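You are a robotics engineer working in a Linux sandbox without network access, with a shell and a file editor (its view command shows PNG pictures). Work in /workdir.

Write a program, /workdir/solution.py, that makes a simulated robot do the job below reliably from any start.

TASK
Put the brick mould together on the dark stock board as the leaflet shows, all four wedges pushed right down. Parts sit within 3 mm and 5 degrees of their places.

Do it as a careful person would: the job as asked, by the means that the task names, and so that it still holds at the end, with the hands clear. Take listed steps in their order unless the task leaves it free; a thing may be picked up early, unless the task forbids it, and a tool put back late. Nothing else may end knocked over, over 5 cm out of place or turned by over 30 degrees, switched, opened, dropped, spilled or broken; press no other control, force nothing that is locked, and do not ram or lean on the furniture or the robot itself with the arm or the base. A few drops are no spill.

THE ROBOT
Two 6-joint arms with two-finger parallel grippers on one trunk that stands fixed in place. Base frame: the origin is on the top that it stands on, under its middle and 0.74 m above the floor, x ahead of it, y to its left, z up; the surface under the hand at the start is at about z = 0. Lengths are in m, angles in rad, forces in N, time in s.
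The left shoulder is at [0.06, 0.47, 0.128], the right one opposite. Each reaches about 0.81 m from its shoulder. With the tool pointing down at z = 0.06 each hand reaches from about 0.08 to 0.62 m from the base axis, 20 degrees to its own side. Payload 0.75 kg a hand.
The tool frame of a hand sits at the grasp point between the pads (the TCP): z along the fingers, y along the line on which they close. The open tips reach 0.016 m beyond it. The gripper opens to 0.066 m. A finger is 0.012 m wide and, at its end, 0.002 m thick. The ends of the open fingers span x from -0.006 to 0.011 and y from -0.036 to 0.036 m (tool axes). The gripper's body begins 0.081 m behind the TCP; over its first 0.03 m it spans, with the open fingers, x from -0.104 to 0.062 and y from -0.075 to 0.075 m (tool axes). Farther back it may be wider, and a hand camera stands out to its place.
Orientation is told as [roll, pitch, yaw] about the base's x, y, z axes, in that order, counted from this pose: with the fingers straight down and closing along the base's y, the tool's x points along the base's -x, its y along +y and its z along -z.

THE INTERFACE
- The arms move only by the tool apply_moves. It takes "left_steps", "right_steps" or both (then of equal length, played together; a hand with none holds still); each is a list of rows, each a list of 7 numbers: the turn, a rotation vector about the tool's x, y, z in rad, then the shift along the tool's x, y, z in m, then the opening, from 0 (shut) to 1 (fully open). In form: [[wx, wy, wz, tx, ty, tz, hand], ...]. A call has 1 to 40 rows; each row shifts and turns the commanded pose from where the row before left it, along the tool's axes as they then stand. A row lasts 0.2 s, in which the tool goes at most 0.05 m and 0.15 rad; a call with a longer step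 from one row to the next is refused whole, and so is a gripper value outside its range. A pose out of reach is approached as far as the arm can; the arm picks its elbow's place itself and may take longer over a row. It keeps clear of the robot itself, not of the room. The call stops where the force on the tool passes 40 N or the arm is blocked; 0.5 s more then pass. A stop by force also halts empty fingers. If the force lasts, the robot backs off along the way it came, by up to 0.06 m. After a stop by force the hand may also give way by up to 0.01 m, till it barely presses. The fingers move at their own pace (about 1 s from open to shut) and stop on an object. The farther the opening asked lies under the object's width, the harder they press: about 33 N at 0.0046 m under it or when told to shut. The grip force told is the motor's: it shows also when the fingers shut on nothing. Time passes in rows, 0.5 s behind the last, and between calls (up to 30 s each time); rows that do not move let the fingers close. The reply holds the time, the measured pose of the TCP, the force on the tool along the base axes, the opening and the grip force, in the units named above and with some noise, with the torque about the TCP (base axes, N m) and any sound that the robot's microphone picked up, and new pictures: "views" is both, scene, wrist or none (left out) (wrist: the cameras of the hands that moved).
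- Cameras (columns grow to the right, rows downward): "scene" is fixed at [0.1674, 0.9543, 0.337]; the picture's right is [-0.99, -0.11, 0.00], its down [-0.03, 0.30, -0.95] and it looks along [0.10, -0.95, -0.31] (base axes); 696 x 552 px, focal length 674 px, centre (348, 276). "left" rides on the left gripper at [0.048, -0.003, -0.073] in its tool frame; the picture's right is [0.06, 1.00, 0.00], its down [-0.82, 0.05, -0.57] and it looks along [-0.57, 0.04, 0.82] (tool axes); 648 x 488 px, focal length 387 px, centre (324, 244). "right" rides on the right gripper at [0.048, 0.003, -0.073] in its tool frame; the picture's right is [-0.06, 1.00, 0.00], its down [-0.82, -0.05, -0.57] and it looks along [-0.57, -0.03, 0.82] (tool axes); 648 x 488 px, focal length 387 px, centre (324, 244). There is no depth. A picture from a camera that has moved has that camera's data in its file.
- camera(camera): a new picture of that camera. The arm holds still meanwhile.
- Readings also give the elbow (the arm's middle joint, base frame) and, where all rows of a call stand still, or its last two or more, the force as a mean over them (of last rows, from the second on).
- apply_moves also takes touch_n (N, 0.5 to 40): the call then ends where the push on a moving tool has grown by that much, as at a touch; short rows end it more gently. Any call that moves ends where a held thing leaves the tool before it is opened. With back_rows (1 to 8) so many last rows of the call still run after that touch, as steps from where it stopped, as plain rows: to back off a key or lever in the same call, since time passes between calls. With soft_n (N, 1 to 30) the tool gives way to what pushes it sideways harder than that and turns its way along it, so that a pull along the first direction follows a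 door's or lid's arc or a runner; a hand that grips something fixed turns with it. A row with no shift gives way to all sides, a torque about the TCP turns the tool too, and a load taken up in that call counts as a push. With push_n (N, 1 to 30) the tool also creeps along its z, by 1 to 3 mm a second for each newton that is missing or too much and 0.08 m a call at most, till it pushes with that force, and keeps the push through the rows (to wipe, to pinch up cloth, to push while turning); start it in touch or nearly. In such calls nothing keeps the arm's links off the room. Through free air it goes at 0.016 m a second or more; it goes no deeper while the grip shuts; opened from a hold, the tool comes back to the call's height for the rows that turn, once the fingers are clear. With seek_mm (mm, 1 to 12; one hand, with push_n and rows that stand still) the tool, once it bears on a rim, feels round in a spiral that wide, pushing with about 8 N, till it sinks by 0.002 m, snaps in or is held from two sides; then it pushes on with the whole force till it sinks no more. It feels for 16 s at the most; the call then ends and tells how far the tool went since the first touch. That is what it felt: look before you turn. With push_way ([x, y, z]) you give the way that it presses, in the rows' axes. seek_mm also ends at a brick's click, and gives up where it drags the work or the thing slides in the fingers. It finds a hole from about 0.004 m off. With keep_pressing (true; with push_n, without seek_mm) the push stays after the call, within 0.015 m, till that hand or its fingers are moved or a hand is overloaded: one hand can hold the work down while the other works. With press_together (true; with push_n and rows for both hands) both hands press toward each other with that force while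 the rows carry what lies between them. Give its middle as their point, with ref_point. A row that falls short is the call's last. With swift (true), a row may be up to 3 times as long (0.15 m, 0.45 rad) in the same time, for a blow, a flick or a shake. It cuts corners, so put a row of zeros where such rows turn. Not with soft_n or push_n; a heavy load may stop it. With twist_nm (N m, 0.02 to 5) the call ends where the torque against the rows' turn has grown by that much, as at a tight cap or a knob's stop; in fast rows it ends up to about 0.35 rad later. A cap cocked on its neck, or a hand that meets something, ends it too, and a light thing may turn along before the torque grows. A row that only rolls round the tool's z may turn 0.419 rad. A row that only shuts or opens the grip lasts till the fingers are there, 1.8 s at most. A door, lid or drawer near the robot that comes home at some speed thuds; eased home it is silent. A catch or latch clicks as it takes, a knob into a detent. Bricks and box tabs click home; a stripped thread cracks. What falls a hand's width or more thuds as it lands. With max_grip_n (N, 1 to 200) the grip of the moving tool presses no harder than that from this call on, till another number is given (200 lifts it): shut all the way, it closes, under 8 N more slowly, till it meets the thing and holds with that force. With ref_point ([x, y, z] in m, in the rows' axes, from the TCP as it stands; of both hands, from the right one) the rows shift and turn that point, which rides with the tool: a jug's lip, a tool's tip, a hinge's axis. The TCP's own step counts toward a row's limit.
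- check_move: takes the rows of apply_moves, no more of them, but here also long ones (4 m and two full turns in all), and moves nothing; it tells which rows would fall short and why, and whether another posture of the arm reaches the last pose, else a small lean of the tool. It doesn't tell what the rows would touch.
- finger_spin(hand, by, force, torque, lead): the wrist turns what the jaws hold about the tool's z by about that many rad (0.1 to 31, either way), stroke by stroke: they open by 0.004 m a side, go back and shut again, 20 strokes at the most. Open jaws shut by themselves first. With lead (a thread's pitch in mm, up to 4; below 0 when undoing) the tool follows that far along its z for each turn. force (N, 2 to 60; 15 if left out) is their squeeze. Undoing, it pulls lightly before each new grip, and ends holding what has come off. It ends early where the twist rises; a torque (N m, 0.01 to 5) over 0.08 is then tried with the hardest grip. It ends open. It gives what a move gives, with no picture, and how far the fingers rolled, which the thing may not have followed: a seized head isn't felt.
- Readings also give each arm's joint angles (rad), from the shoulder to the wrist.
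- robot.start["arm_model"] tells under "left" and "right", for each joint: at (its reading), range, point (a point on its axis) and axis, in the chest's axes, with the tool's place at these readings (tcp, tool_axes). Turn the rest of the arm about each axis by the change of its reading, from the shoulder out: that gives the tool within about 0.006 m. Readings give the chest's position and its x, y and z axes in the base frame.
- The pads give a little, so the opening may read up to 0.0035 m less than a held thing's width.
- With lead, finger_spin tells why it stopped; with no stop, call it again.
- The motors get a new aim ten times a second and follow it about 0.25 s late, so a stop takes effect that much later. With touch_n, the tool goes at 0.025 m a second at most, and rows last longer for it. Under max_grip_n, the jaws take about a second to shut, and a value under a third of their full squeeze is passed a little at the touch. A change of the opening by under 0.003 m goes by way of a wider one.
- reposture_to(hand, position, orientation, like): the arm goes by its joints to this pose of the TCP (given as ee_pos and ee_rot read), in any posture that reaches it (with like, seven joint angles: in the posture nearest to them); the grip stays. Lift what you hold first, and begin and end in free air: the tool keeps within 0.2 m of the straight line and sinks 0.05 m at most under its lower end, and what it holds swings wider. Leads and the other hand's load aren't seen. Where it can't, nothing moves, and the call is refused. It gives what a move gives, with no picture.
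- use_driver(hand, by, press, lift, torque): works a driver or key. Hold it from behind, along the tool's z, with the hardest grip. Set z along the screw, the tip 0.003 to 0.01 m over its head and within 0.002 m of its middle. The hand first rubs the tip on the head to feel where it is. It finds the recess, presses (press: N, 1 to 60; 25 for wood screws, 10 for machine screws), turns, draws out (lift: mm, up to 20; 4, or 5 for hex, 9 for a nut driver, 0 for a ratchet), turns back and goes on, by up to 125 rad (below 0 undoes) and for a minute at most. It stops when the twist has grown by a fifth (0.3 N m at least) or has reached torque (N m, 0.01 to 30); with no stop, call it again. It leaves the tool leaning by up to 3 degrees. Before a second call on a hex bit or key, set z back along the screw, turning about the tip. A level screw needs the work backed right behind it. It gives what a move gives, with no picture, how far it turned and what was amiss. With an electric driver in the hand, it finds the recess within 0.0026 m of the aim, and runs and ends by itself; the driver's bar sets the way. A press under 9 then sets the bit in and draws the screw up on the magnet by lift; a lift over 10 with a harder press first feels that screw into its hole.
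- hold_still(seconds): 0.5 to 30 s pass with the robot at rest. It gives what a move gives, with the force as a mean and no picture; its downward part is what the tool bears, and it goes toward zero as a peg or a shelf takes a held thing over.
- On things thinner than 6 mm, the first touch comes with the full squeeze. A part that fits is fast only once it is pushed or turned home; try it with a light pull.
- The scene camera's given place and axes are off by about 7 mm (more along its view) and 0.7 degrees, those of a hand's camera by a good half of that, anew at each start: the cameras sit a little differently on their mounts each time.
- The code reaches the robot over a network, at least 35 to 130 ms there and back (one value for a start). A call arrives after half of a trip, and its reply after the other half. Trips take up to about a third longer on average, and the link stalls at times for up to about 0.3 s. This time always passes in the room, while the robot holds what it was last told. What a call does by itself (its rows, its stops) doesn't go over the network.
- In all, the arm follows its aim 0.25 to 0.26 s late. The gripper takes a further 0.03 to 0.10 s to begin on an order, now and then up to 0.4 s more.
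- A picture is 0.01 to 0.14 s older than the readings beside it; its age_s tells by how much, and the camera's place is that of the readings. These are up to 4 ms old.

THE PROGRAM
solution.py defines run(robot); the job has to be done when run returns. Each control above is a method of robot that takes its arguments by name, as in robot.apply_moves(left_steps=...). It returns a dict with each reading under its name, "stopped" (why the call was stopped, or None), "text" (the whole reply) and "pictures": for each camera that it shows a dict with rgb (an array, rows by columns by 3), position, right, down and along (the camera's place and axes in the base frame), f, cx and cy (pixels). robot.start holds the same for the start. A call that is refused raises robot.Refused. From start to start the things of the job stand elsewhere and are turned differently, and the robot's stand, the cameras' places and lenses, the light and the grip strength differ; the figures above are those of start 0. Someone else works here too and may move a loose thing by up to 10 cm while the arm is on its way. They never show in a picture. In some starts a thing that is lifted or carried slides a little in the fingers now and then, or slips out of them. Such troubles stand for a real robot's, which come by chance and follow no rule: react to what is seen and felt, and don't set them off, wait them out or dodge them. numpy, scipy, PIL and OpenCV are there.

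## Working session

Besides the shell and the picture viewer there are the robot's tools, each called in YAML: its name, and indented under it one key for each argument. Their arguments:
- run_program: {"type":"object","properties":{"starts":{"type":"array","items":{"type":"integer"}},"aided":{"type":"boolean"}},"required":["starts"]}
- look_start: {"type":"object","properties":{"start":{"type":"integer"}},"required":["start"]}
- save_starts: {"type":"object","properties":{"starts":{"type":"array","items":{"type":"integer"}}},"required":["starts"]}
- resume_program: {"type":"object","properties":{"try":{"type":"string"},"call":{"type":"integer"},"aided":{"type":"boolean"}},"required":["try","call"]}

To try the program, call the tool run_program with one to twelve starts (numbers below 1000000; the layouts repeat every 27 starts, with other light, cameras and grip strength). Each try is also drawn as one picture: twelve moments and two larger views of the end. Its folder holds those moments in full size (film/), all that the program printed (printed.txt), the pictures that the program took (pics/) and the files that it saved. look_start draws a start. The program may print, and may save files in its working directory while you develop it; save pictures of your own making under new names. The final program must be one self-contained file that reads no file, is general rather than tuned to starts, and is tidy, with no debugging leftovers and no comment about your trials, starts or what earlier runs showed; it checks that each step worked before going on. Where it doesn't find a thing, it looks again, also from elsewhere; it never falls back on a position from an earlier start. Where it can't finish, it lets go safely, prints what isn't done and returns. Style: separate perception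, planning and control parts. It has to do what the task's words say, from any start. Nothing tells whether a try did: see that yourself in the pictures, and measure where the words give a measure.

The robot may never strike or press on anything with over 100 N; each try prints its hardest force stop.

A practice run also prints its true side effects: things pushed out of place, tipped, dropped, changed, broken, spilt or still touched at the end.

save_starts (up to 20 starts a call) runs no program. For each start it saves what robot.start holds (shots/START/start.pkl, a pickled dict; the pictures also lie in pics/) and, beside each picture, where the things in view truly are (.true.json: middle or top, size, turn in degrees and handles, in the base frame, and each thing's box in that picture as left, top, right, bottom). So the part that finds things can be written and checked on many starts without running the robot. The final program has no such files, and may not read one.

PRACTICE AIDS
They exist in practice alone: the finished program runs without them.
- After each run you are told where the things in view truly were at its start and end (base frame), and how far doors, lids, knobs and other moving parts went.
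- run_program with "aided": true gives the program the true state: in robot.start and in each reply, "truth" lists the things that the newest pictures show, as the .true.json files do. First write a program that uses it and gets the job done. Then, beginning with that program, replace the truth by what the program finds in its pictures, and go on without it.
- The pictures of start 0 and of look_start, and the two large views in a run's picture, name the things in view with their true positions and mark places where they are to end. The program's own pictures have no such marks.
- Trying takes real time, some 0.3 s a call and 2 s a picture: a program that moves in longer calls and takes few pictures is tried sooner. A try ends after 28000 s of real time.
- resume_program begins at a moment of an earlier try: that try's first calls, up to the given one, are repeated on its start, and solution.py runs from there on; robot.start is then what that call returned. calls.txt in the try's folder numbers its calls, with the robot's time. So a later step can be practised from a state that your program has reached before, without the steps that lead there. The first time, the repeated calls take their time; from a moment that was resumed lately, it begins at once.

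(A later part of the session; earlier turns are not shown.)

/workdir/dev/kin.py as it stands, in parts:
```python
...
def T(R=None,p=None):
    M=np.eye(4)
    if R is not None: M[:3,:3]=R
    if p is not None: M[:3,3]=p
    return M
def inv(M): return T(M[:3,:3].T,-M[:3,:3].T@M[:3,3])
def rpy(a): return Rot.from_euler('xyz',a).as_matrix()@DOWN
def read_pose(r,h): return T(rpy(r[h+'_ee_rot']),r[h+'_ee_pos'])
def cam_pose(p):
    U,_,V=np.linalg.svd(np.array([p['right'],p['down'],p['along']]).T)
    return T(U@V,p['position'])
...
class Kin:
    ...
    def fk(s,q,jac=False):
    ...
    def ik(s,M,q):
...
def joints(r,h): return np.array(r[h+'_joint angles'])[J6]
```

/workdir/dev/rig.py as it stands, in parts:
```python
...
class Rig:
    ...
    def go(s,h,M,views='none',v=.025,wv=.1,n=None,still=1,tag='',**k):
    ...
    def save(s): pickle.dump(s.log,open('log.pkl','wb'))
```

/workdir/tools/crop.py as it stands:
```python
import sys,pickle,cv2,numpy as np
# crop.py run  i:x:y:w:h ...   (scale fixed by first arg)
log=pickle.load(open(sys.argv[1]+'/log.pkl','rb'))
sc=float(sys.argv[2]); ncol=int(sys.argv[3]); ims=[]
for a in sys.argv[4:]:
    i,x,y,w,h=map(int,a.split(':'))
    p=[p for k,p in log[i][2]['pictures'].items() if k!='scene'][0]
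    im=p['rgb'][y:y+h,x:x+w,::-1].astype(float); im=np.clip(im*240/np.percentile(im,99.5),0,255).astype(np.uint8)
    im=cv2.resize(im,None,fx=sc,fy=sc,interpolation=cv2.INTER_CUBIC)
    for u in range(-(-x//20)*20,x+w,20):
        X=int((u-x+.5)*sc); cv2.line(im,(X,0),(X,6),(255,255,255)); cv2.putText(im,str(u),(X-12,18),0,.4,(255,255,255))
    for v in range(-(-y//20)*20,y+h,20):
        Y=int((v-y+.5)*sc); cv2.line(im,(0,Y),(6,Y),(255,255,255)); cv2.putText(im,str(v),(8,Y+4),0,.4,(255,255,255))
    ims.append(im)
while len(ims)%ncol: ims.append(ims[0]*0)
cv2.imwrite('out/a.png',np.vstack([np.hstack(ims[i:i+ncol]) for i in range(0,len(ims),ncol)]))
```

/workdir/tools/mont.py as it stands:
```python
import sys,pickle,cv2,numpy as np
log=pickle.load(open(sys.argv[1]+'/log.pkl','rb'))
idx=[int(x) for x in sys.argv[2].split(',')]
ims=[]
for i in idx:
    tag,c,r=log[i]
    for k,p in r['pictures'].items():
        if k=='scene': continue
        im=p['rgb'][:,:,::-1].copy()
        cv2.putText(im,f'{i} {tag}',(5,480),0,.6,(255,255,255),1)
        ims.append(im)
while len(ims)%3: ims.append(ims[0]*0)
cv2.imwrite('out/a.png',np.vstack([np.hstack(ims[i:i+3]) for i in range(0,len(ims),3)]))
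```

View /workdir/out/a.png

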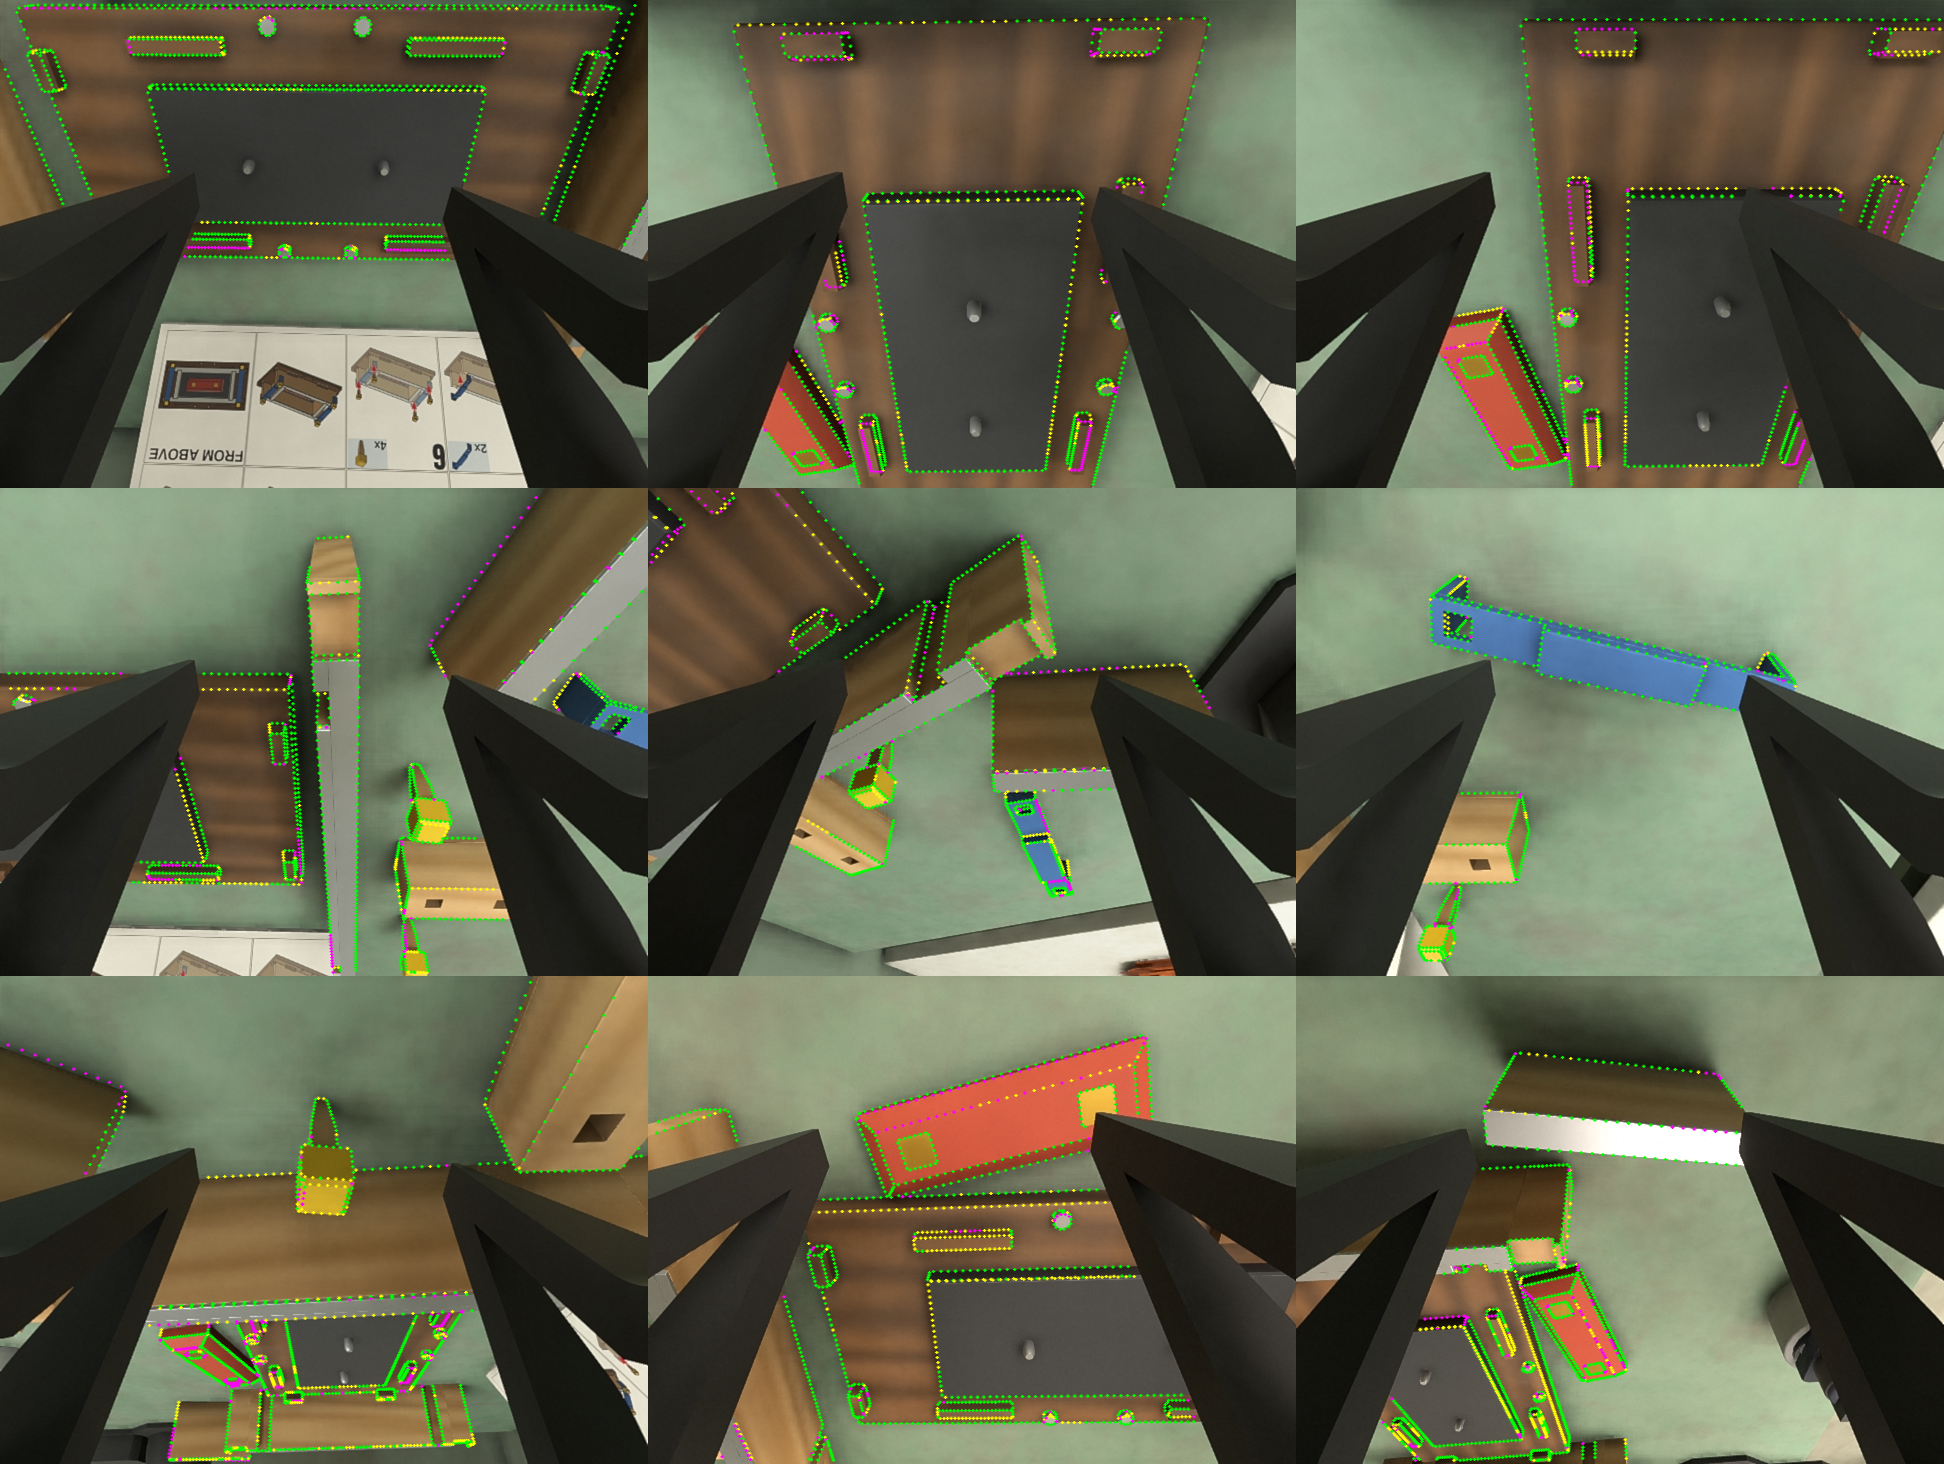

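```bash
cd /workdir; cat > tools/an1.py <<'E'
import sys,pickle,numpy as np
sys.path.insert(0,'dev')
from kin import *
np.set_printoptions(precision=1,suppress=True,linewidth=200)
log=pickle.load(open(sys.argv[1]+'/log.pkl','rb'))
K={h:Kin(log[0][2],h) for h in ('left','right')}
prev={h:joints(log[0][2],h) for h in K}
for i,(tag,c,r) in enumerate(log[1:],1):
    h,M,g=c; q=joints(r,h); R=read_pose(r,h); F=K[h].fk(q)
    qc=K[h].ik(M,q); qr=K[h].ik(R,q)
    s=''
    if r['pictures']:
        X=inv(R)@cam_pose(r['pictures'][h]); s=str((X[:3,3]*1e3))
    print(i,h[0],'fk-read',(F[:3,3]-R[:3,3])*1e3,'read-cmd',(R[:3,3]-M[:3,3])*1e3,'dq',(qr-qc)*1e3,'dir',np.sign(qc-prev[h]).astype(int),s)
    prev[h]=qc
E
python3 tools/an1.py runs/005_start4
```

```text
1 r fk-read [-0.5  0.1 -0.5] read-cmd [ 2.2 -0.5 -0.6] dq [-0.5 12.4 -8.4 -4.8  4.6 -3.4] dir [ 1 -1  1  1 -1  1] 
2 l fk-read [-0.2 -0.1 -0.1] read-cmd [-0.1  3.4  2.7] dq [ -2.2 -16.8  16.9  -3.7  -7.2  -2.7] dir [ 1  1 -1  1  1  1] [ 46.5  -2.  -74.2]
3 l fk-read [ 0.3 -0.2  0.2] read-cmd [-0.1 -2.9 -9.4] dq [ 4.8 22.3 -1.3 -0.9  0.2  3.7] dir [-1 -1  1 -1 -1 -1] [ 47.5  -1.5 -74. ]
4 l fk-read [-0.  -0.3 -0.3] read-cmd [-2.2  0.1  2.8] dq [  1.8 -10.6   6.5   3.5  -2.3   5.2] dir [-1  1 -1 -1  1 -1] [ 48.5  -1.9 -74. ]
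5 l fk-read [-0.  -0.   0.3] read-cmd [-1.8  0.   3.9] dq [  1.3 -10.    3.6   2.9  -0.6   1.9] dir [-1  1 -1 -1  1 -1] [ 49.3  -2.6 -74. ]
6 l fk-read [ 0.1 -0.1  0.2] read-cmd [ 0.2 -1.9 -8. ] dq [ -1.9  24.3  -7.3  10.5   3.  -10.3] dir [-1 -1  1 -1 -1  1] [ 48.7  -2.2 -73.9]
7 l fk-read [-0.   0.   0.1] read-cmd [ 0.7 -0.6 -7.4] dq [-1.2 20.4 -3.1  2.7  0.  -9.9] dir [-1  1 -1  1  1  1] [ 46.9  -2.2 -74.3]
8 l fk-read [-0.3 -0.3 -0.3] read-cmd [-3.4  0.3  3.3] dq [  0.4 -12.3   8.1   7.7   4.5   5.3] dir [-1  1 -1 -1  1 -1] [ 48.7  -2.  -74. ]
9 l fk-read [ 0.   0.2 -0.3] read-cmd [ 0.5 -1.3 -4.6] dq [-1.1 14.9 -7.7  6.5  4.  -8.9] dir [-1  1 -1  1  1  1] [ 46.6  -2.2 -74.5]
10 l fk-read [-0.2 -0.  -0.5] read-cmd [ 1.7 -1.6 -5.3] dq [ -4.2  22.9 -11.3   7.2   4.5   1.1] dir [ 1 -1  1 -1 -1 -1] [ 48.8  -1.9 -74.2]
11 l fk-read [-0.  -0.1 -0. ] read-cmd [ 1.3 -1.1 -4.9] dq [  0.6  22.1 -11.2  -2.    8.   -6.8] dir [-1 -1  1  1 -1  1] [ 46.7  -1.7 -74.3]
12 l fk-read [ 0.  -0.5  0.7] read-cmd [-0.2  1.1  3.5] dq [ -1.3 -11.5   5.2   0.3  -2.    5.3] dir [ 1  1 -1 -1  1 -1] [ 48.5  -1.5 -74. ]
13 l fk-read [-0.3 -0.4 -0.2] read-cmd [ 0.9 -1.2 -2.8] dq [-0.7 11.5 -8.   1.3  3.2 -6.1] dir [-1 -1  1  1 -1  1] [ 46.9  -2.  -74.1]
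14 l fk-read [-0.   0.1 -0.5] read-cmd [ 0.3 -4.  -1.4] dq [  9.6  10.   -3.6   0.6 -10.1  11.4] dir [-1 -1  1 -1 -1 -1] [ 46.8  -1.8 -74.1]
15 l fk-read [-0.2 -0.1 -0.1] read-cmd [ 0.7 -1.3 -1.4] dq [ 1.2  5.9 -0.1  0.8 -6.5  9. ] dir [-1 -1  1 -1  1 -1] [ 48.5  -1.8 -74.1]
16 l fk-read [0.2 0.2 0.3] read-cmd [-0.9  1.4  0.2] dq [  4.5 -16.3  14.7  -6.2 -12.9   3.7] dir [ 1  1 -1 -1  1  1] [ 46.4  -3.1 -73.9]
17 l fk-read [-0.1 -0.  -0.1] read-cmd [ 1.1 -1.2 -2.5] dq [ 2.4 12.6 -2.8 -3.4 -3.3 -0.6] dir [-1 -1  1  1 -1  1] [ 46.7  -3.8 -74.2]
18 l fk-read [ 0.5 -0.1  0.1] read-cmd [-2.4 -3.6 -3. ] dq [-1.1 -6.8 15.9 16.8 -7.6 -2. ] dir [-1 -1  1 -1  1 -1] [ 46.4  -1.8 -73.9]
19 l fk-read [-0.3 -0.1 -0.5] read-cmd [-1.4 -2.8 -1.4] dq [ -6.7  -2.7   8.8  19.3   0.1 -12.2] dir [-1  1 -1  1 -1 -1] [ 48.1  -1.4 -74.1]
20 l fk-read [0.1 0.3 0.2] read-cmd [-1.4 -0.3 -1.1] dq [-15.6  -9.4  10.6  21.5 -10.4 -21.8] dir [ 1 -1  1 -1 -1  1] [ 46.4  -3.5 -74.2]
21 l fk-read [ 0.3 -0.1  0.3] read-cmd [-1.2 -0.9  0.4] dq [ -4.   -8.6  10.6  14.5  -7.9 -13.9] dir [ 1  1 -1  1 -1 -1] [ 48.5  -2.  -74.5]
22 l fk-read [-0.2 -0.2 -0.3] read-cmd [-0.1 -1.4 -2.9] dq [ -3.4  11.1   1.1  16.4  -2.7 -19.8] dir [ 1 -1  1 -1 -1  1] [ 47.3  -1.4 -74. ]
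23 l fk-read [-0.  -0.  -0.4] read-cmd [-1.9  0.2  0.4] dq [ -3.3 -17.8  16.2   9.  -17.6  -9.5] dir [ 1 -1  1 -1 -1  1] [ 46.4  -2.  -73.8]
24 l fk-read [ 0.3 -0.3  0.2] read-cmd [-1.  -0.7 -4.5] dq [ -1.6  -3.2  17.7   6.7 -16.4  -4.9] dir [-1 -1 -1  1  1 -1] 
25 r fk-read [ 0.  -0.2 -0.3] read-cmd [ 1.9 -3.  -3.6] dq [  2.2  -0.5  11.7 -19.4  -1.7   3.1] dir [ 1  1 -1  1  1  1] [ 47.7   3.  -72. ]
26 r fk-read [ 0.2  0.4 -0.1] read-cmd [ 0.4  1.6 -5.2] dq [  4.9  14.6  -6.9 -10.9   0.5   5.9] dir [-1 -1  1 -1  1 -1] [ 47.9   2.6 -71.7]
27 r fk-read [-0.1  0.  -0.2] read-cmd [-0.5  0.4 -6.8] dq [  5.8  17.   -4.2 -11.    5.5   8.5] dir [-1 -1  1 -1  1 -1] [ 48.4   2.4 -71.9]
28 r fk-read [0.4 0.1 0. ] read-cmd [-0.4 -1.7 -6.2] dq [  4.2   9.3   6.5 -11.5   3.2   5.6] dir [-1  1 -1 -1 -1 -1] [ 48.5   2.7 -71.8]
29 r fk-read [0.  0.4 0.3] read-cmd [-1.2 -0.6 -2.4] dq [  7.7   0.4   7.5 -16.8  -0.1   1.2] dir [-1  1 -1  1  1  1] [ 48.2   2.6 -71.6]
30 r fk-read [0.4 0.2 0.4] read-cmd [  2.    1.5 -19.4] dq [  4.9  44.5 -10.6 -17.2   7.9  -0.5] dir [ 1 -1  1  1 -1  1] [ 48.3   2.4 -71.8]
31 r fk-read [ 0.1  0.1 -0.3] read-cmd [ 1.8 -1.5 -2.9] dq [  1.6   7.6  -4.  -16.3   7.2  -2. ] dir [ 1  1 -1  1  1  1] [ 47.8   3.1 -71.8]
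32 r fk-read [ 0.  -0.   0.5] read-cmd [ 3.9  0.2 -7.2] dq [ -0.4  26.4   0.2 -17.4  -3.3   1.4] dir [ 1 -1  1  1 -1  1] [ 47.8   2.8 -72. ]
33 r fk-read [ 0.4 -0.   0.1] read-cmd [ 1.3  0.8 -3.5] dq [ 12.9  17.8  -3.4 -20.1   0.1  14.8] dir [-1 -1  1  1 -1 -1] [ 48.6   2.3 -71.6]
34 r fk-read [-0.3  0.1  0.2] read-cmd [ 0.5 -3.3 -2.4] dq [  5.8  -4.1  13.8 -16.8  -4.    4. ] dir [ 1  1 -1 -1  1  1] [ 48.1   3.2 -71.6]
```

```bash
cd /workdir; cat > solution.py <<'E'
import sys,time; sys.path.insert(0,'/workdir/dev')
from rig import *
def run(robot):
    R=Rig(robot); t0=time.time()
    for h,p,yaw in (('left',[.38,.2,.16],-.5),('left',[.3,.4,.16],0),('right',[.38,-.02,.16],1.)):
        K=R.kin[h]; M=T(rpy([0,0,yaw]),p); R.go(h,M,tag='to',still=3)
        q0=K.ik(M,joints(R.r,h)); q=q0.copy()
        seq=[0,.01,.02,.03,.04,.042,.044,.03,.02,.01,0,-.01,-.02,-.03,-.04,-.042,-.044,-.03,-.02,-.01,0,.01,.02,.03]
        for sg in (np.array([1,1,1,1,1,1]),np.array([1,1,-1,-1,1,1])):
            for a in seq:
                R.go(h,K.fk(q0+a*sg),tag='j',still=3,n=1)
        for k in range(2):
            R.r=robot.hold_still(seconds=3); R.log.append(('hold',(h,R.cmd[h].copy(),1),R.r))
    print(time.time()-t0)
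    R.save()
E
```

```text
(no output)
```

run_program:
  starts: [4]
  aided: true

```text
start 4: the program ran to its end; ended at 235 s after 153 calls; force stops 0; side effects: none; picture: runs/006_start4/film.png
truly, at the start (base frame, m): frog block middle [0.235, 0.007, 0.01], turned 102.0 degrees; mould side middle [0.378, 0.292, 0.041], turned 2.0 degrees; mould end middle [0.211, 0.378, 0.041], turned -118.0 degrees; steel yoke middle [0.313, 0.521, 0.022], turned -15.0 degrees; wedge middle [0.563, 0.365, 0.031], turned -2.0 degrees; wedge middle [0.357, 0.347, 0.031], turned 172.0 degrees; mould side middle [0.395, -0.171, 0.041], turned 178.0 degrees; mould end middle [0.182, -0.232, 0.041], turned -100.0 degrees; steel yoke middle [0.337, -0.401, 0.022], turned 62.0 degrees; wedge middle [0.386, -0.274, 0.031], turned -66.0 degrees; wedge middle [0.553, -0.256, 0.031], turned -70.0 degrees; wedge holder middle [0.46, -0.255, 0.024], turned -90.0 degrees; wedge holder middle [0.46, 0.395, 0.024], turned -90.0 degrees; leaflet middle [0.688, 0.099, 0.133], turned -91.0 degrees
truly, at the end (base frame, m): frog block middle [0.235, 0.007, 0.01], turned 102.0 degrees; mould side middle [0.378, 0.292, 0.041], turned 2.0 degrees; mould end middle [0.211, 0.378, 0.041], turned -118.0 degrees; steel yoke middle [0.313, 0.521, 0.022], turned -15.0 degrees; wedge middle [0.563, 0.365, 0.031], turned -2.0 degrees; wedge middle [0.357, 0.347, 0.031], turned 172.0 degrees; mould side middle [0.395, -0.171, 0.041], turned 178.0 degrees; mould end middle [0.182, -0.232, 0.041], turned -100.0 degrees; steel yoke middle [0.337, -0.401, 0.022], turned 62.0 degrees; wedge middle [0.386, -0.274, 0.031], turned -66.0 degrees; wedge middle [0.553,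 -0.256, 0.031], turned -70.0 degrees; wedge holder middle [0.46, 0.395, 0.024], turned -90.0 degrees; wedge holder middle [0.46, -0.255, 0.024], turned -90.0 degrees; leaflet middle [0.688, 0.099, 0.133], turned -91.0 degrees
174.1678147315979
```

```bash
cd /workdir; cat > tools/an2.py <<'E'
import sys,pickle,numpy as np
sys.path.insert(0,'dev')
from kin import *
import matplotlib; matplotlib.use('Agg'); import matplotlib.pyplot as plt
log=pickle.load(open(sys.argv[1]+'/log.pkl','rb'))
K={h:Kin(log[0][2],h) for h in ('left','right')}
seg=[]
for i,(tag,c,r) in enumerate(log[1:],1):
    if tag=='to': seg.append([])
    h,M,g=c; q=joints(r,h); G,J,_,_=K[h].fk(q,True)
    qc=K[h].ik(M,q); tau=J.T@np.r_[r.get(h+'_mean force',r[h+'_ft_force']),r[h+'_moment']]
    seg[-1].append((qc,q,tau))
fig,ax=plt.subplots(6,6,figsize=(19,14))
for a,s in enumerate(seg):
    qc,q,tau=map(np.array,zip(*s))
    for j in range(6):
        ax[2*a,j].plot((qc[:,j]-qc[0,j])*1e3,(qc[:,j]-q[:,j])*1e3,'.-'); ax[2*a,j].grid()
        ax[2*a+1,j].plot((qc[:,j]-q[:,j])*1e3,tau[:,j],'.'); ax[2*a+1,j].grid(); ax[2*a+1,j].set_title('%.1f %.2f'%tuple(np.polyfit(qc[:,j]-q[:,j],tau[:,j],1)))
plt.tight_layout(); plt.savefig('out/a.png',dpi=90)
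E
python3 tools/an2.py $(ls -d runs/* | tail -1)
```

```text
Traceback (most recent call last):
  File "/workdir/tools/an2.py", line 4, in <module>
    import matplotlib; matplotlib.use('Agg'); import matplotlib.pyplot as plt
    ^^^^^^^^^^^^^^^^^
ModuleNotFoundError: No module named 'matplotlib'
```

```bash
cd /workdir; cat > tools/plot.py <<'E'
import numpy as np,cv2
def plot(series,title='',w=310,h=220,line=True):
    im=np.full((h,w,3),255,np.uint8)
    X=np.concatenate([s[0] for s in series]);Y=np.concatenate([s[1] for s in series])
    x0,x1,y0,y1=X.min(),X.max()+1e-9,Y.min(),Y.max()+1e-9
    P=lambda x,y:np.c_[40+(np.asarray(x)-x0)/(x1-x0)*(w-50),h-20-(np.asarray(y)-y0)/(y1-y0)*(h-40)].astype(np.int32)
    if y0<0<y1: cv2.polylines(im,[P([x0,x1],[0,0])],False,(200,200,200))
    for (x,y),c in zip(series,[(200,0,0),(0,0,220),(0,150,0),(150,0,150),(0,150,200),(0,0,0)]*5):
        p=P(x,y)
        if line: cv2.polylines(im,[p],False,c,1,cv2.LINE_AA)
        for q in p: cv2.circle(im,tuple(map(int,q)),2,c,-1)
    for t,p in ((f'{y1:.3g}',(0,24)),(f'{y0:.3g}',(0,h-20)),(f'{x0:.3g}',(35,h-4)),(f'{x1:.3g}',(w-45,h-4)),(title,(60,12))): cv2.putText(im,t,p,0,.4,(0,0,0))
    return im
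def grid(ims,n,path='out/a.png'):
    ims=list(ims)
    while len(ims)%n: ims.append(ims[0]*0)
    cv2.imwrite(path,np.vstack([np.hstack(ims[i:i+n]) for i in range(0,len(ims),n)]))
E
python3 - <<'E'
s=open('tools/an2.py').read().replace("import matplotlib; matplotlib.use('Agg'); import matplotlib.pyplot as plt","from plot import *").split("fig,ax")[0]
s+='''ims=[]
for a,s in enumerate(seg):
    qc,q,tau=map(np.array,zip(*s))
    ims+=[plot([((qc[:25,j]-qc[0,j])*1e3,(qc[:25,j]-q[:25,j])*1e3),((qc[24:,j]-qc[0,j])*1e3,(qc[24:,j]-q[24:,j])*1e3)],f'j{j}') for j in range(6)]
    if a<2: ims+=[plot([((qc[:,j]-q[:,j])*1e3,tau[:,j])],'%.1f %.2f'%tuple(np.polyfit(qc[:,j]-q[:,j],tau[:,j],1)),line=False) for j in range(6)]
grid(ims,6)
'''
open('tools/an2.py','w').write(s)
E
python3 tools/an2.py runs/006_start4
```

```text
(no output)
```

View /workdir/out/a.png

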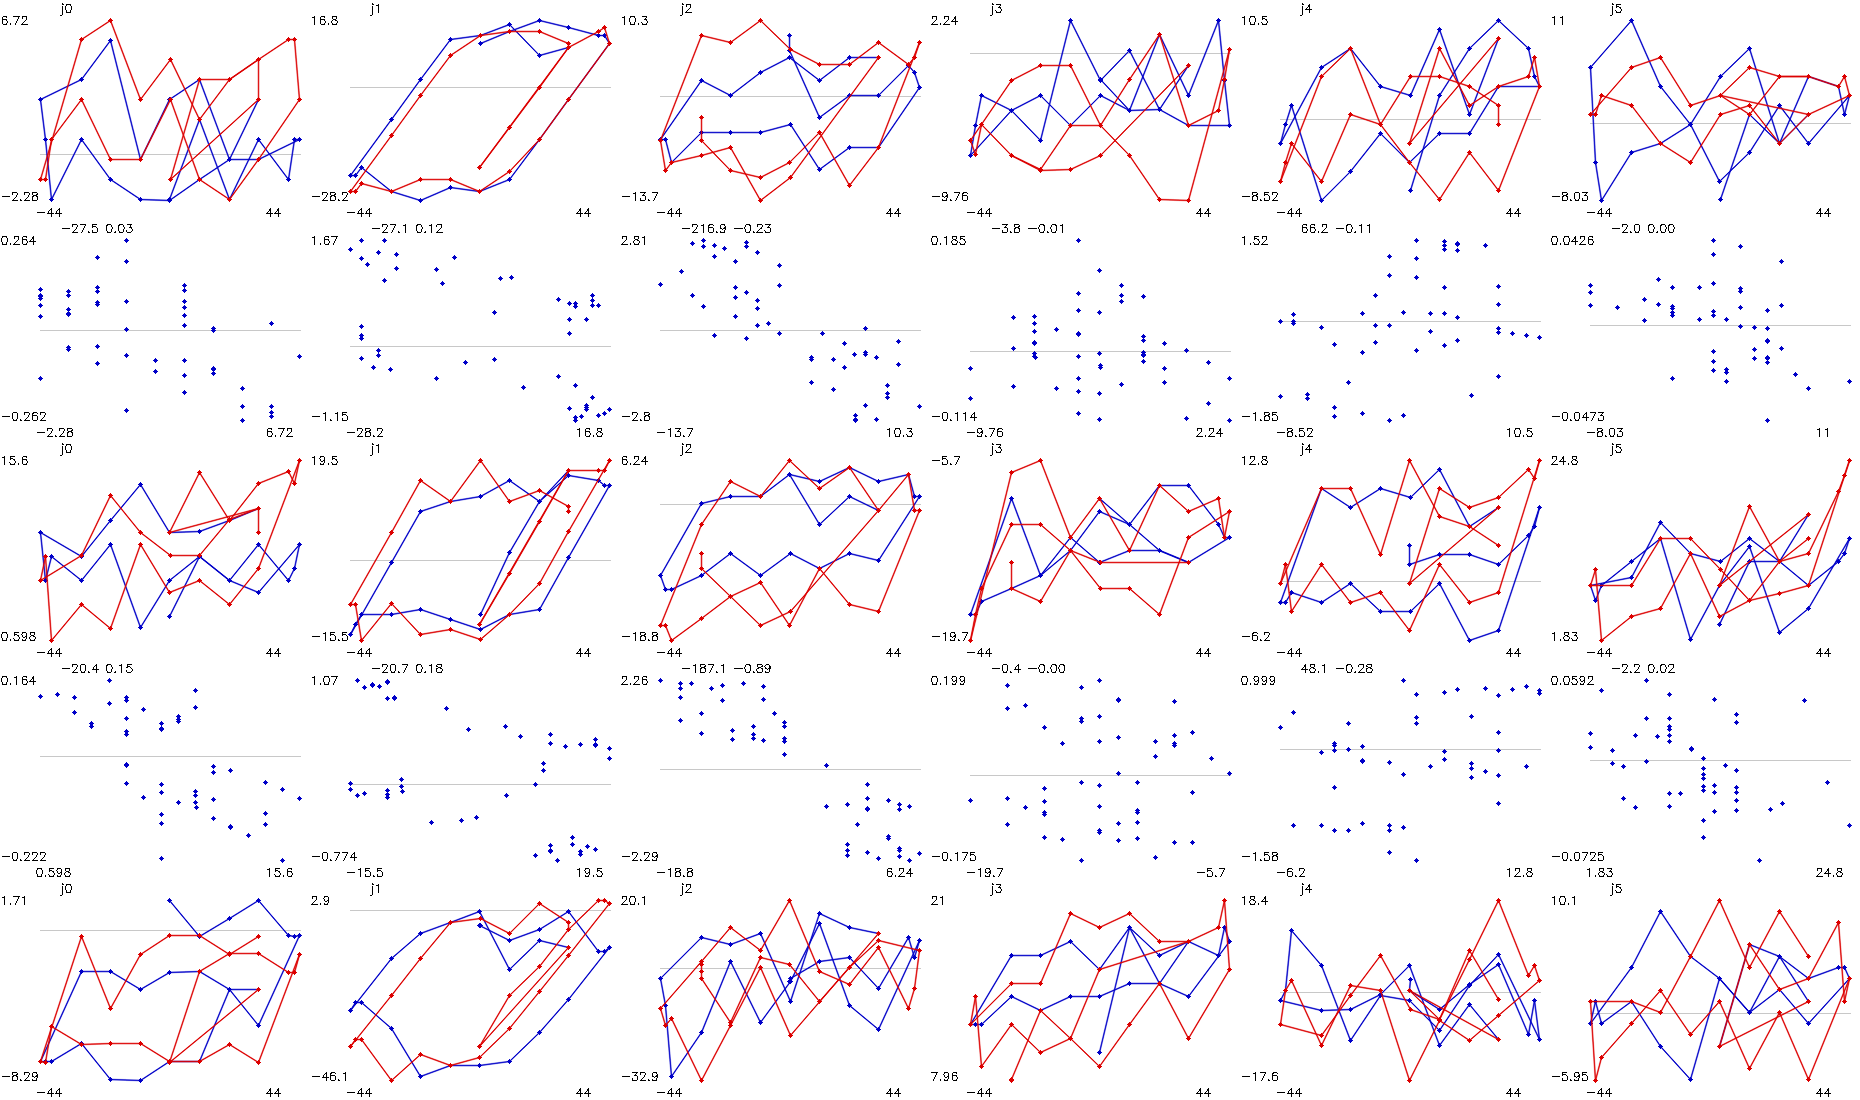

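```bash
cd /workdir; cat > solution.py <<'E'
import sys,time; sys.path.insert(0,'/workdir/dev')
from rig import *
def run(robot):
    R=Rig(robot); t0=time.time()
    R.go('right',T(rpy([0,0,0]),[.3,-.4,.22]))
    h='left';K=R.kin[h]; M=T(rpy([0,0,-1.57]),[.38,.2,.14]); R.go(h,M,'wrist',tag='to',still=3)
    q0=K.ik(M,joints(R.r,h))
    for a in list(np.arange(.005,.061,.005))+list(np.arange(.05,-.021,-.01)):
        R.go(h,K.fk(q0+a*np.array([1,1,-1,1,1,1])),'wrist',tag='j',still=2,n=1)
    def hop(h,M,tag):
        C=R.cmd[h].copy(); C[2,3]=.17; R.go(h,C,v=.04,still=0)
        C=M.copy(); C[2,3]=.17
        if R.go(h,C,v=.04,wv=.14,still=0): R.go(h,M,'wrist',tag=tag,still=2)
    def look(h,p,pitch,yaw,tag): hop(h,T(rpy([0,-pitch,yaw]),p),tag)
    # cleats and plate along their length
    look('left',[.44,.2,.06],.45,-1.57,'cleat')
    look('left',[.32,.2,.06],.45,-1.57,'cleat')
    look('left',[.38,.15,.06],.45,-1.57,'pin')
    look('left',[.35,.20,.06],.45,-0.1,'stop')
    look('left',[.25,.52,.07],.6,-0.26,'yoke')
    look('left',[.27,.60,.06],.6,-0.26,'yoke')
    look('left',[.357,.385,.06],.6,-1.57,'wedge')
    look('left',[.52,.365,.085],.5,0,'wedge')
    look('left',[.16,.29,.08],.5,0,'sidetip')
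    R.go(h,T(rpy([0,0,0]),[.2,.35,.2])); R.go(h,T(rpy([0,0,0]),[.25,.6,.2]))
    for g in (1,.75,.5,.25,0,1):
        R.g[h]=g; R.go(h,R.cmd[h],'wrist',tag='finger',still=6)
    h='right'
    for g in (1,.75,.5,.25,0,1):
        R.g[h]=g; R.go(h,R.cmd[h],'wrist',tag='finger',still=6)
    look('right',[.25,-.21,.11],.3,1.57,'groove')
    look('right',[.27,-.13,.085],.4,-1.57,'groove')
    look('right',[.27,-.13,.11],.1,-1.57,'groove')
    look('right',[.18,-.28,.06],.6,1.4,'end')
    look('right',[.235,-.11,.05],.5,1.7,'frog')
    print(time.time()-t0)
    R.save()
E
```

```text
(no output)
```

run_program:
  starts: [4]
  aided: true

```text
start 4: the program ran to its end; ended at 141 s after 78 calls; force stops 0; side effects: none; picture: runs/007_start4/film.png
truly, at the start (base frame, m): frog block middle [0.235, 0.007, 0.01], turned 102.0 degrees; mould side middle [0.378, 0.292, 0.041], turned 2.0 degrees; mould end middle [0.211, 0.378, 0.041], turned -118.0 degrees; steel yoke middle [0.313, 0.521, 0.022], turned -15.0 degrees; wedge middle [0.563, 0.365, 0.031], turned -2.0 degrees; wedge middle [0.357, 0.347, 0.031], turned 172.0 degrees; mould side middle [0.395, -0.171, 0.041], turned 178.0 degrees; mould end middle [0.182, -0.232, 0.041], turned -100.0 degrees; steel yoke middle [0.337, -0.401, 0.022], turned 62.0 degrees; wedge middle [0.386, -0.274, 0.031], turned -66.0 degrees; wedge middle [0.553, -0.256, 0.031], turned -70.0 degrees; wedge holder middle [0.46, -0.255, 0.024], turned -90.0 degrees; wedge holder middle [0.46, 0.395, 0.024], turned -90.0 degrees; leaflet middle [0.688, 0.099, 0.133], turned -91.0 degrees
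truly, at the end (base frame, m): frog block middle [0.235, 0.007, 0.01], turned 102.0 degrees; mould side middle [0.378, 0.292, 0.041], turned 2.0 degrees; mould end middle [0.211, 0.378, 0.041], turned -118.0 degrees; steel yoke middle [0.313, 0.521, 0.022], turned -15.0 degrees; wedge middle [0.563, 0.365, 0.031], turned -2.0 degrees; wedge middle [0.357, 0.347, 0.031], turned 172.0 degrees; mould side middle [0.395, -0.171, 0.041], turned 178.0 degrees; mould end middle [0.182, -0.232, 0.041], turned -100.0 degrees; steel yoke middle [0.337, -0.401, 0.022], turned 62.0 degrees; wedge middle [0.386, -0.274, 0.031], turned -66.0 degrees; wedge middle [0.553, -0.256, 0.031], turned -70.0 degrees; wedge holder middle [0.46, -0.255, 0.024], turned -90.0 degrees; wedge holder middle [0.46, 0.395, 0.024], turned -90.0 degrees
115.10875058174133
```

```bash
cd /workdir; python3 -c "
import pickle
for i,(t,c,r) in enumerate(pickle.load(open('runs/007_start4/log.pkl','rb'))): 
    if t not in ('','j'): print(i,t,r['left_finger_gap'],r['right_finger_gap'],end='; ')
"; python3 tools/mont.py runs/007_start4 $(python3 -c "
import pickle
print(','.join(str(i) for i,(t,c,r) in enumerate(pickle.load(open('runs/007_start4/log.pkl','rb'))) if t in ('cleat','pin','stop','yoke','wedge','sidetip','groove','end')))")
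```

```text
0 start 0.0661 0.0661; 2 to 0.0661 0.0661; 25 cleat 0.0661 0.0661; 28 cleat 0.0661 0.0661; 31 pin 0.0661 0.0661; 34 stop 0.0661 0.0661; 37 yoke 0.0661 0.0661; 40 yoke 0.0661 0.0661; 43 wedge 0.0661 0.0661; 46 wedge 0.0661 0.0661; 49 sidetip 0.0661 0.0661; 52 finger 0.0661 0.0661; 53 finger 0.05 0.0661; 54 finger 0.0329 0.0661; 55 finger 0.016 0.0661; 56 finger 0.0 0.0661; 57 finger 0.0661 0.0661; 58 finger 0.0661 0.0661; 59 finger 0.0661 0.05; 60 finger 0.0661 0.0329; 61 finger 0.0661 0.0169; 62 finger 0.0661 0.0; 63 finger 0.0661 0.0661; 66 groove 0.0661 0.0661; 69 groove 0.0661 0.0661; 72 groove 0.0661 0.0661; 75 end 0.0661 0.0661; 78 frog 0.0661 0.0661; 
```

View /workdir/out/a.png

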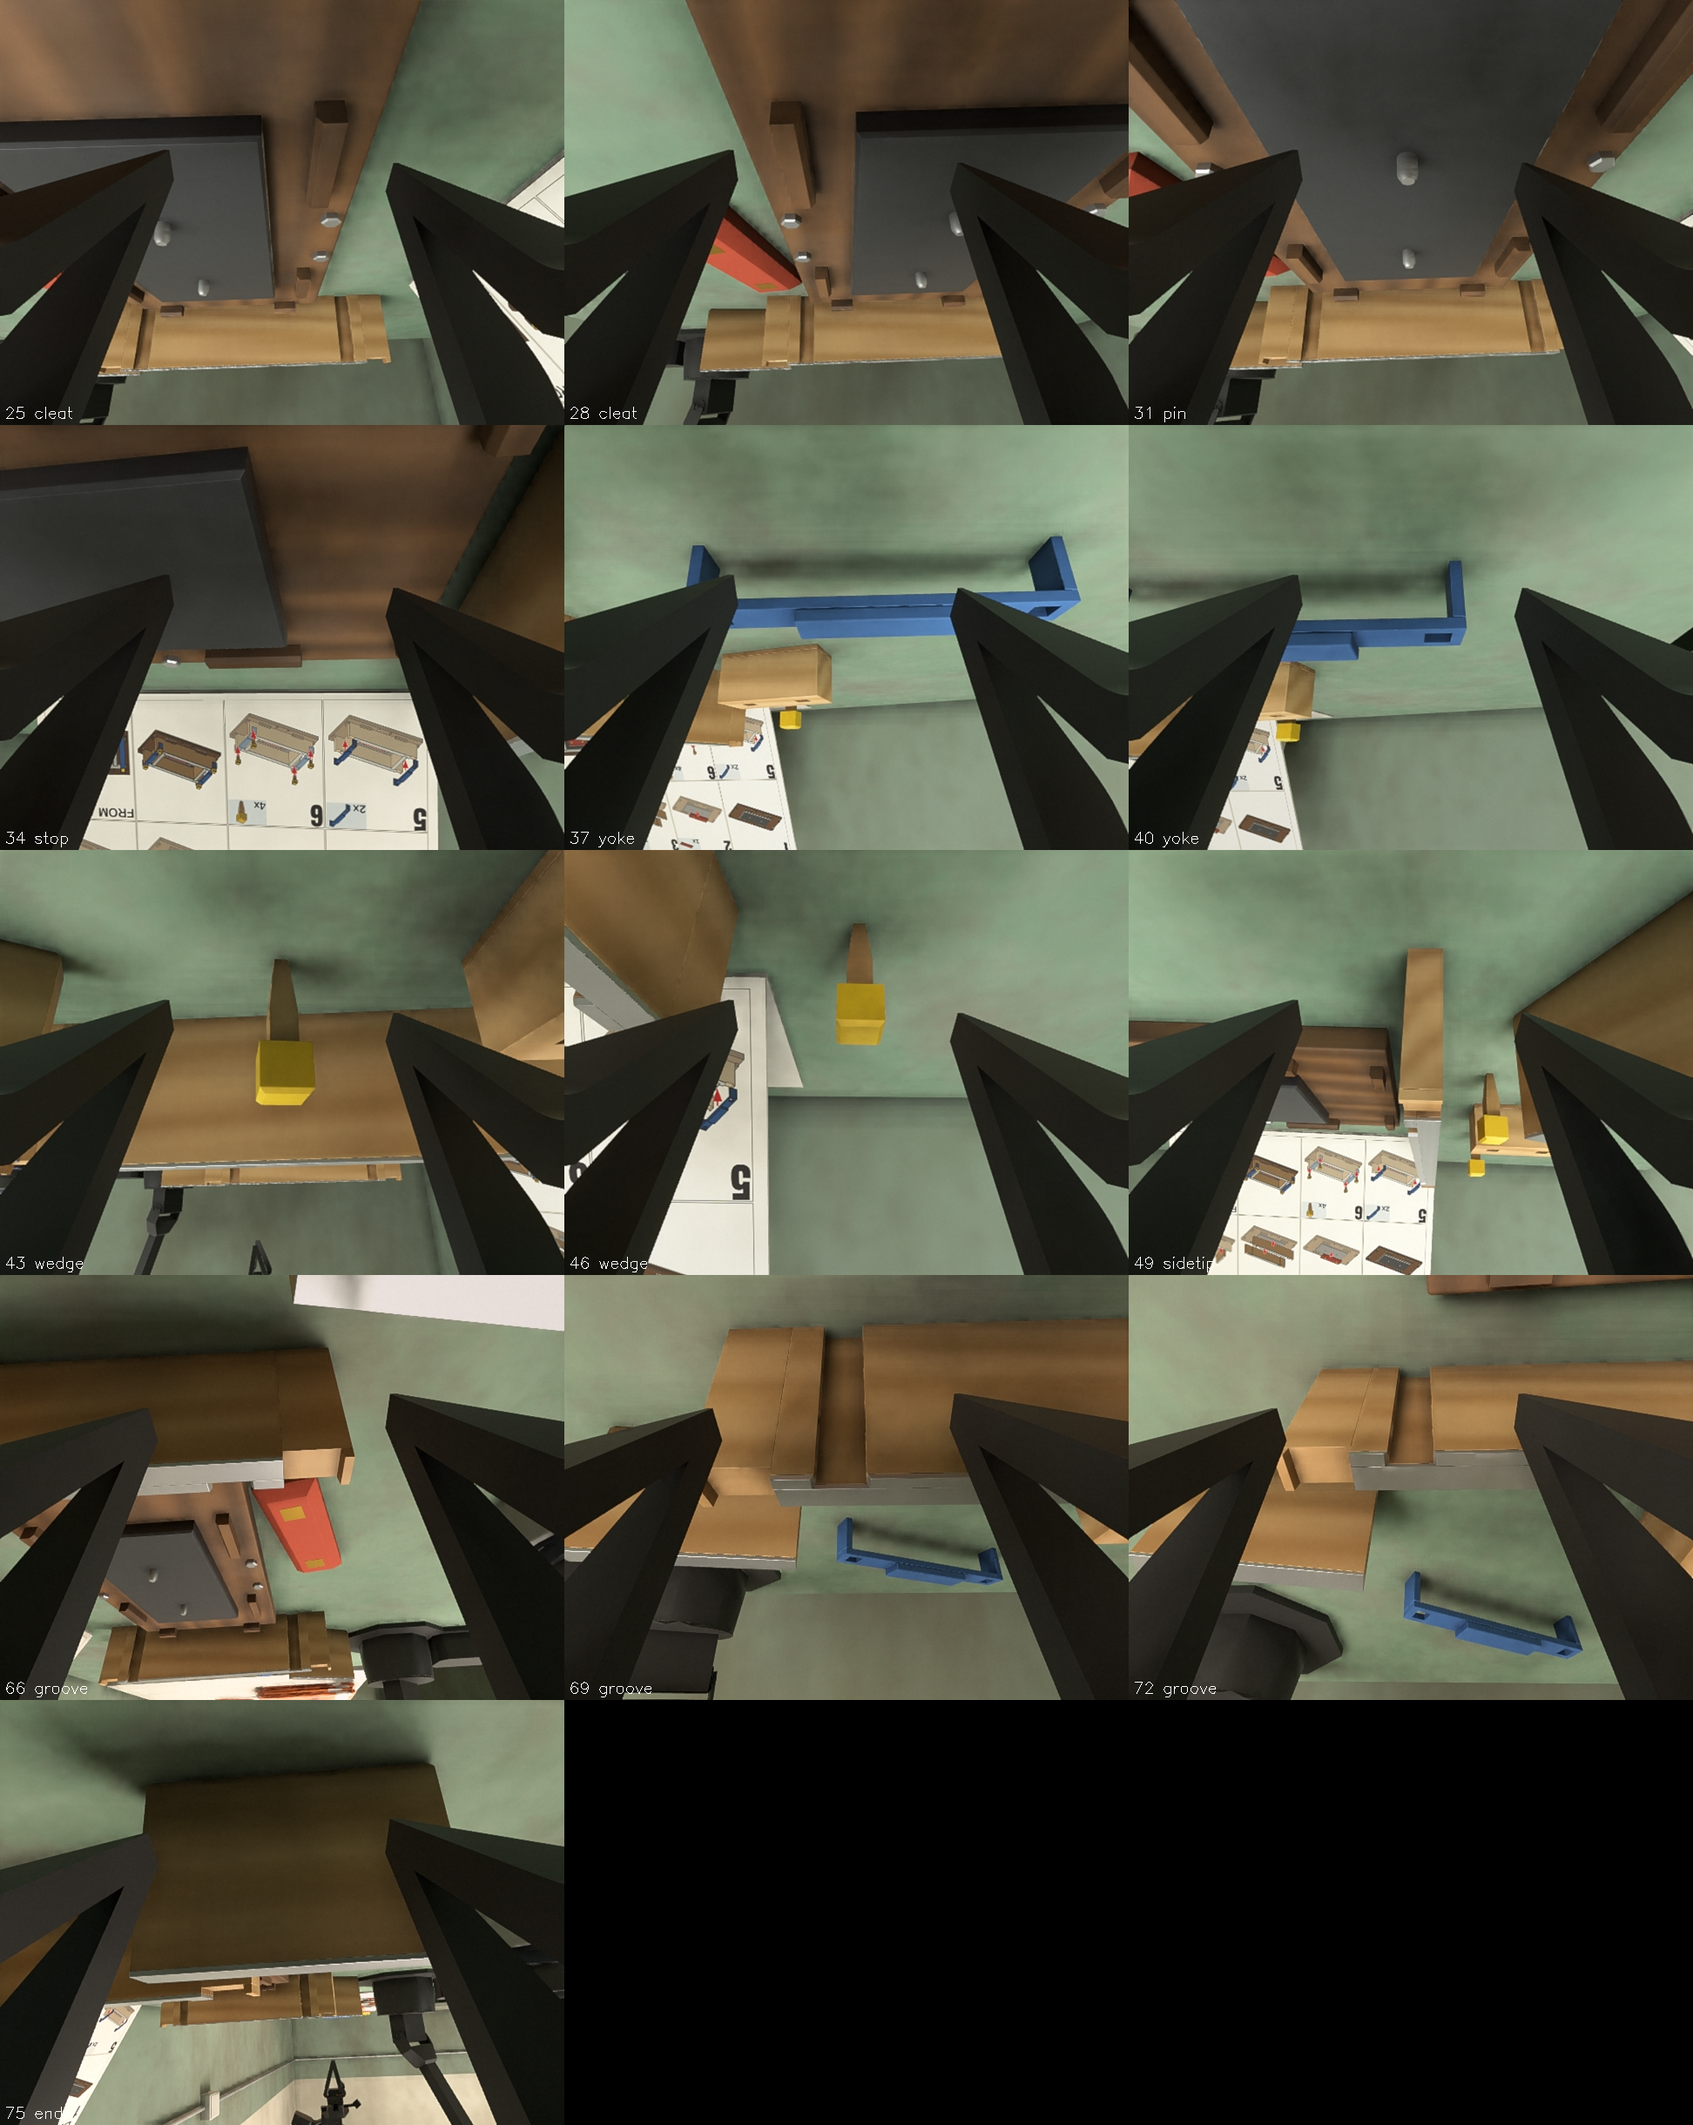

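```bash
cd /workdir; python3 tools/crop.py runs/007_start4 4 3 69:230:150:150:110 25:270:100:150:110 28:220:100:150:110 31:245:150:150:110 75:400:50:150:110 66:270:170:150:110
```

```text
(no output)
```

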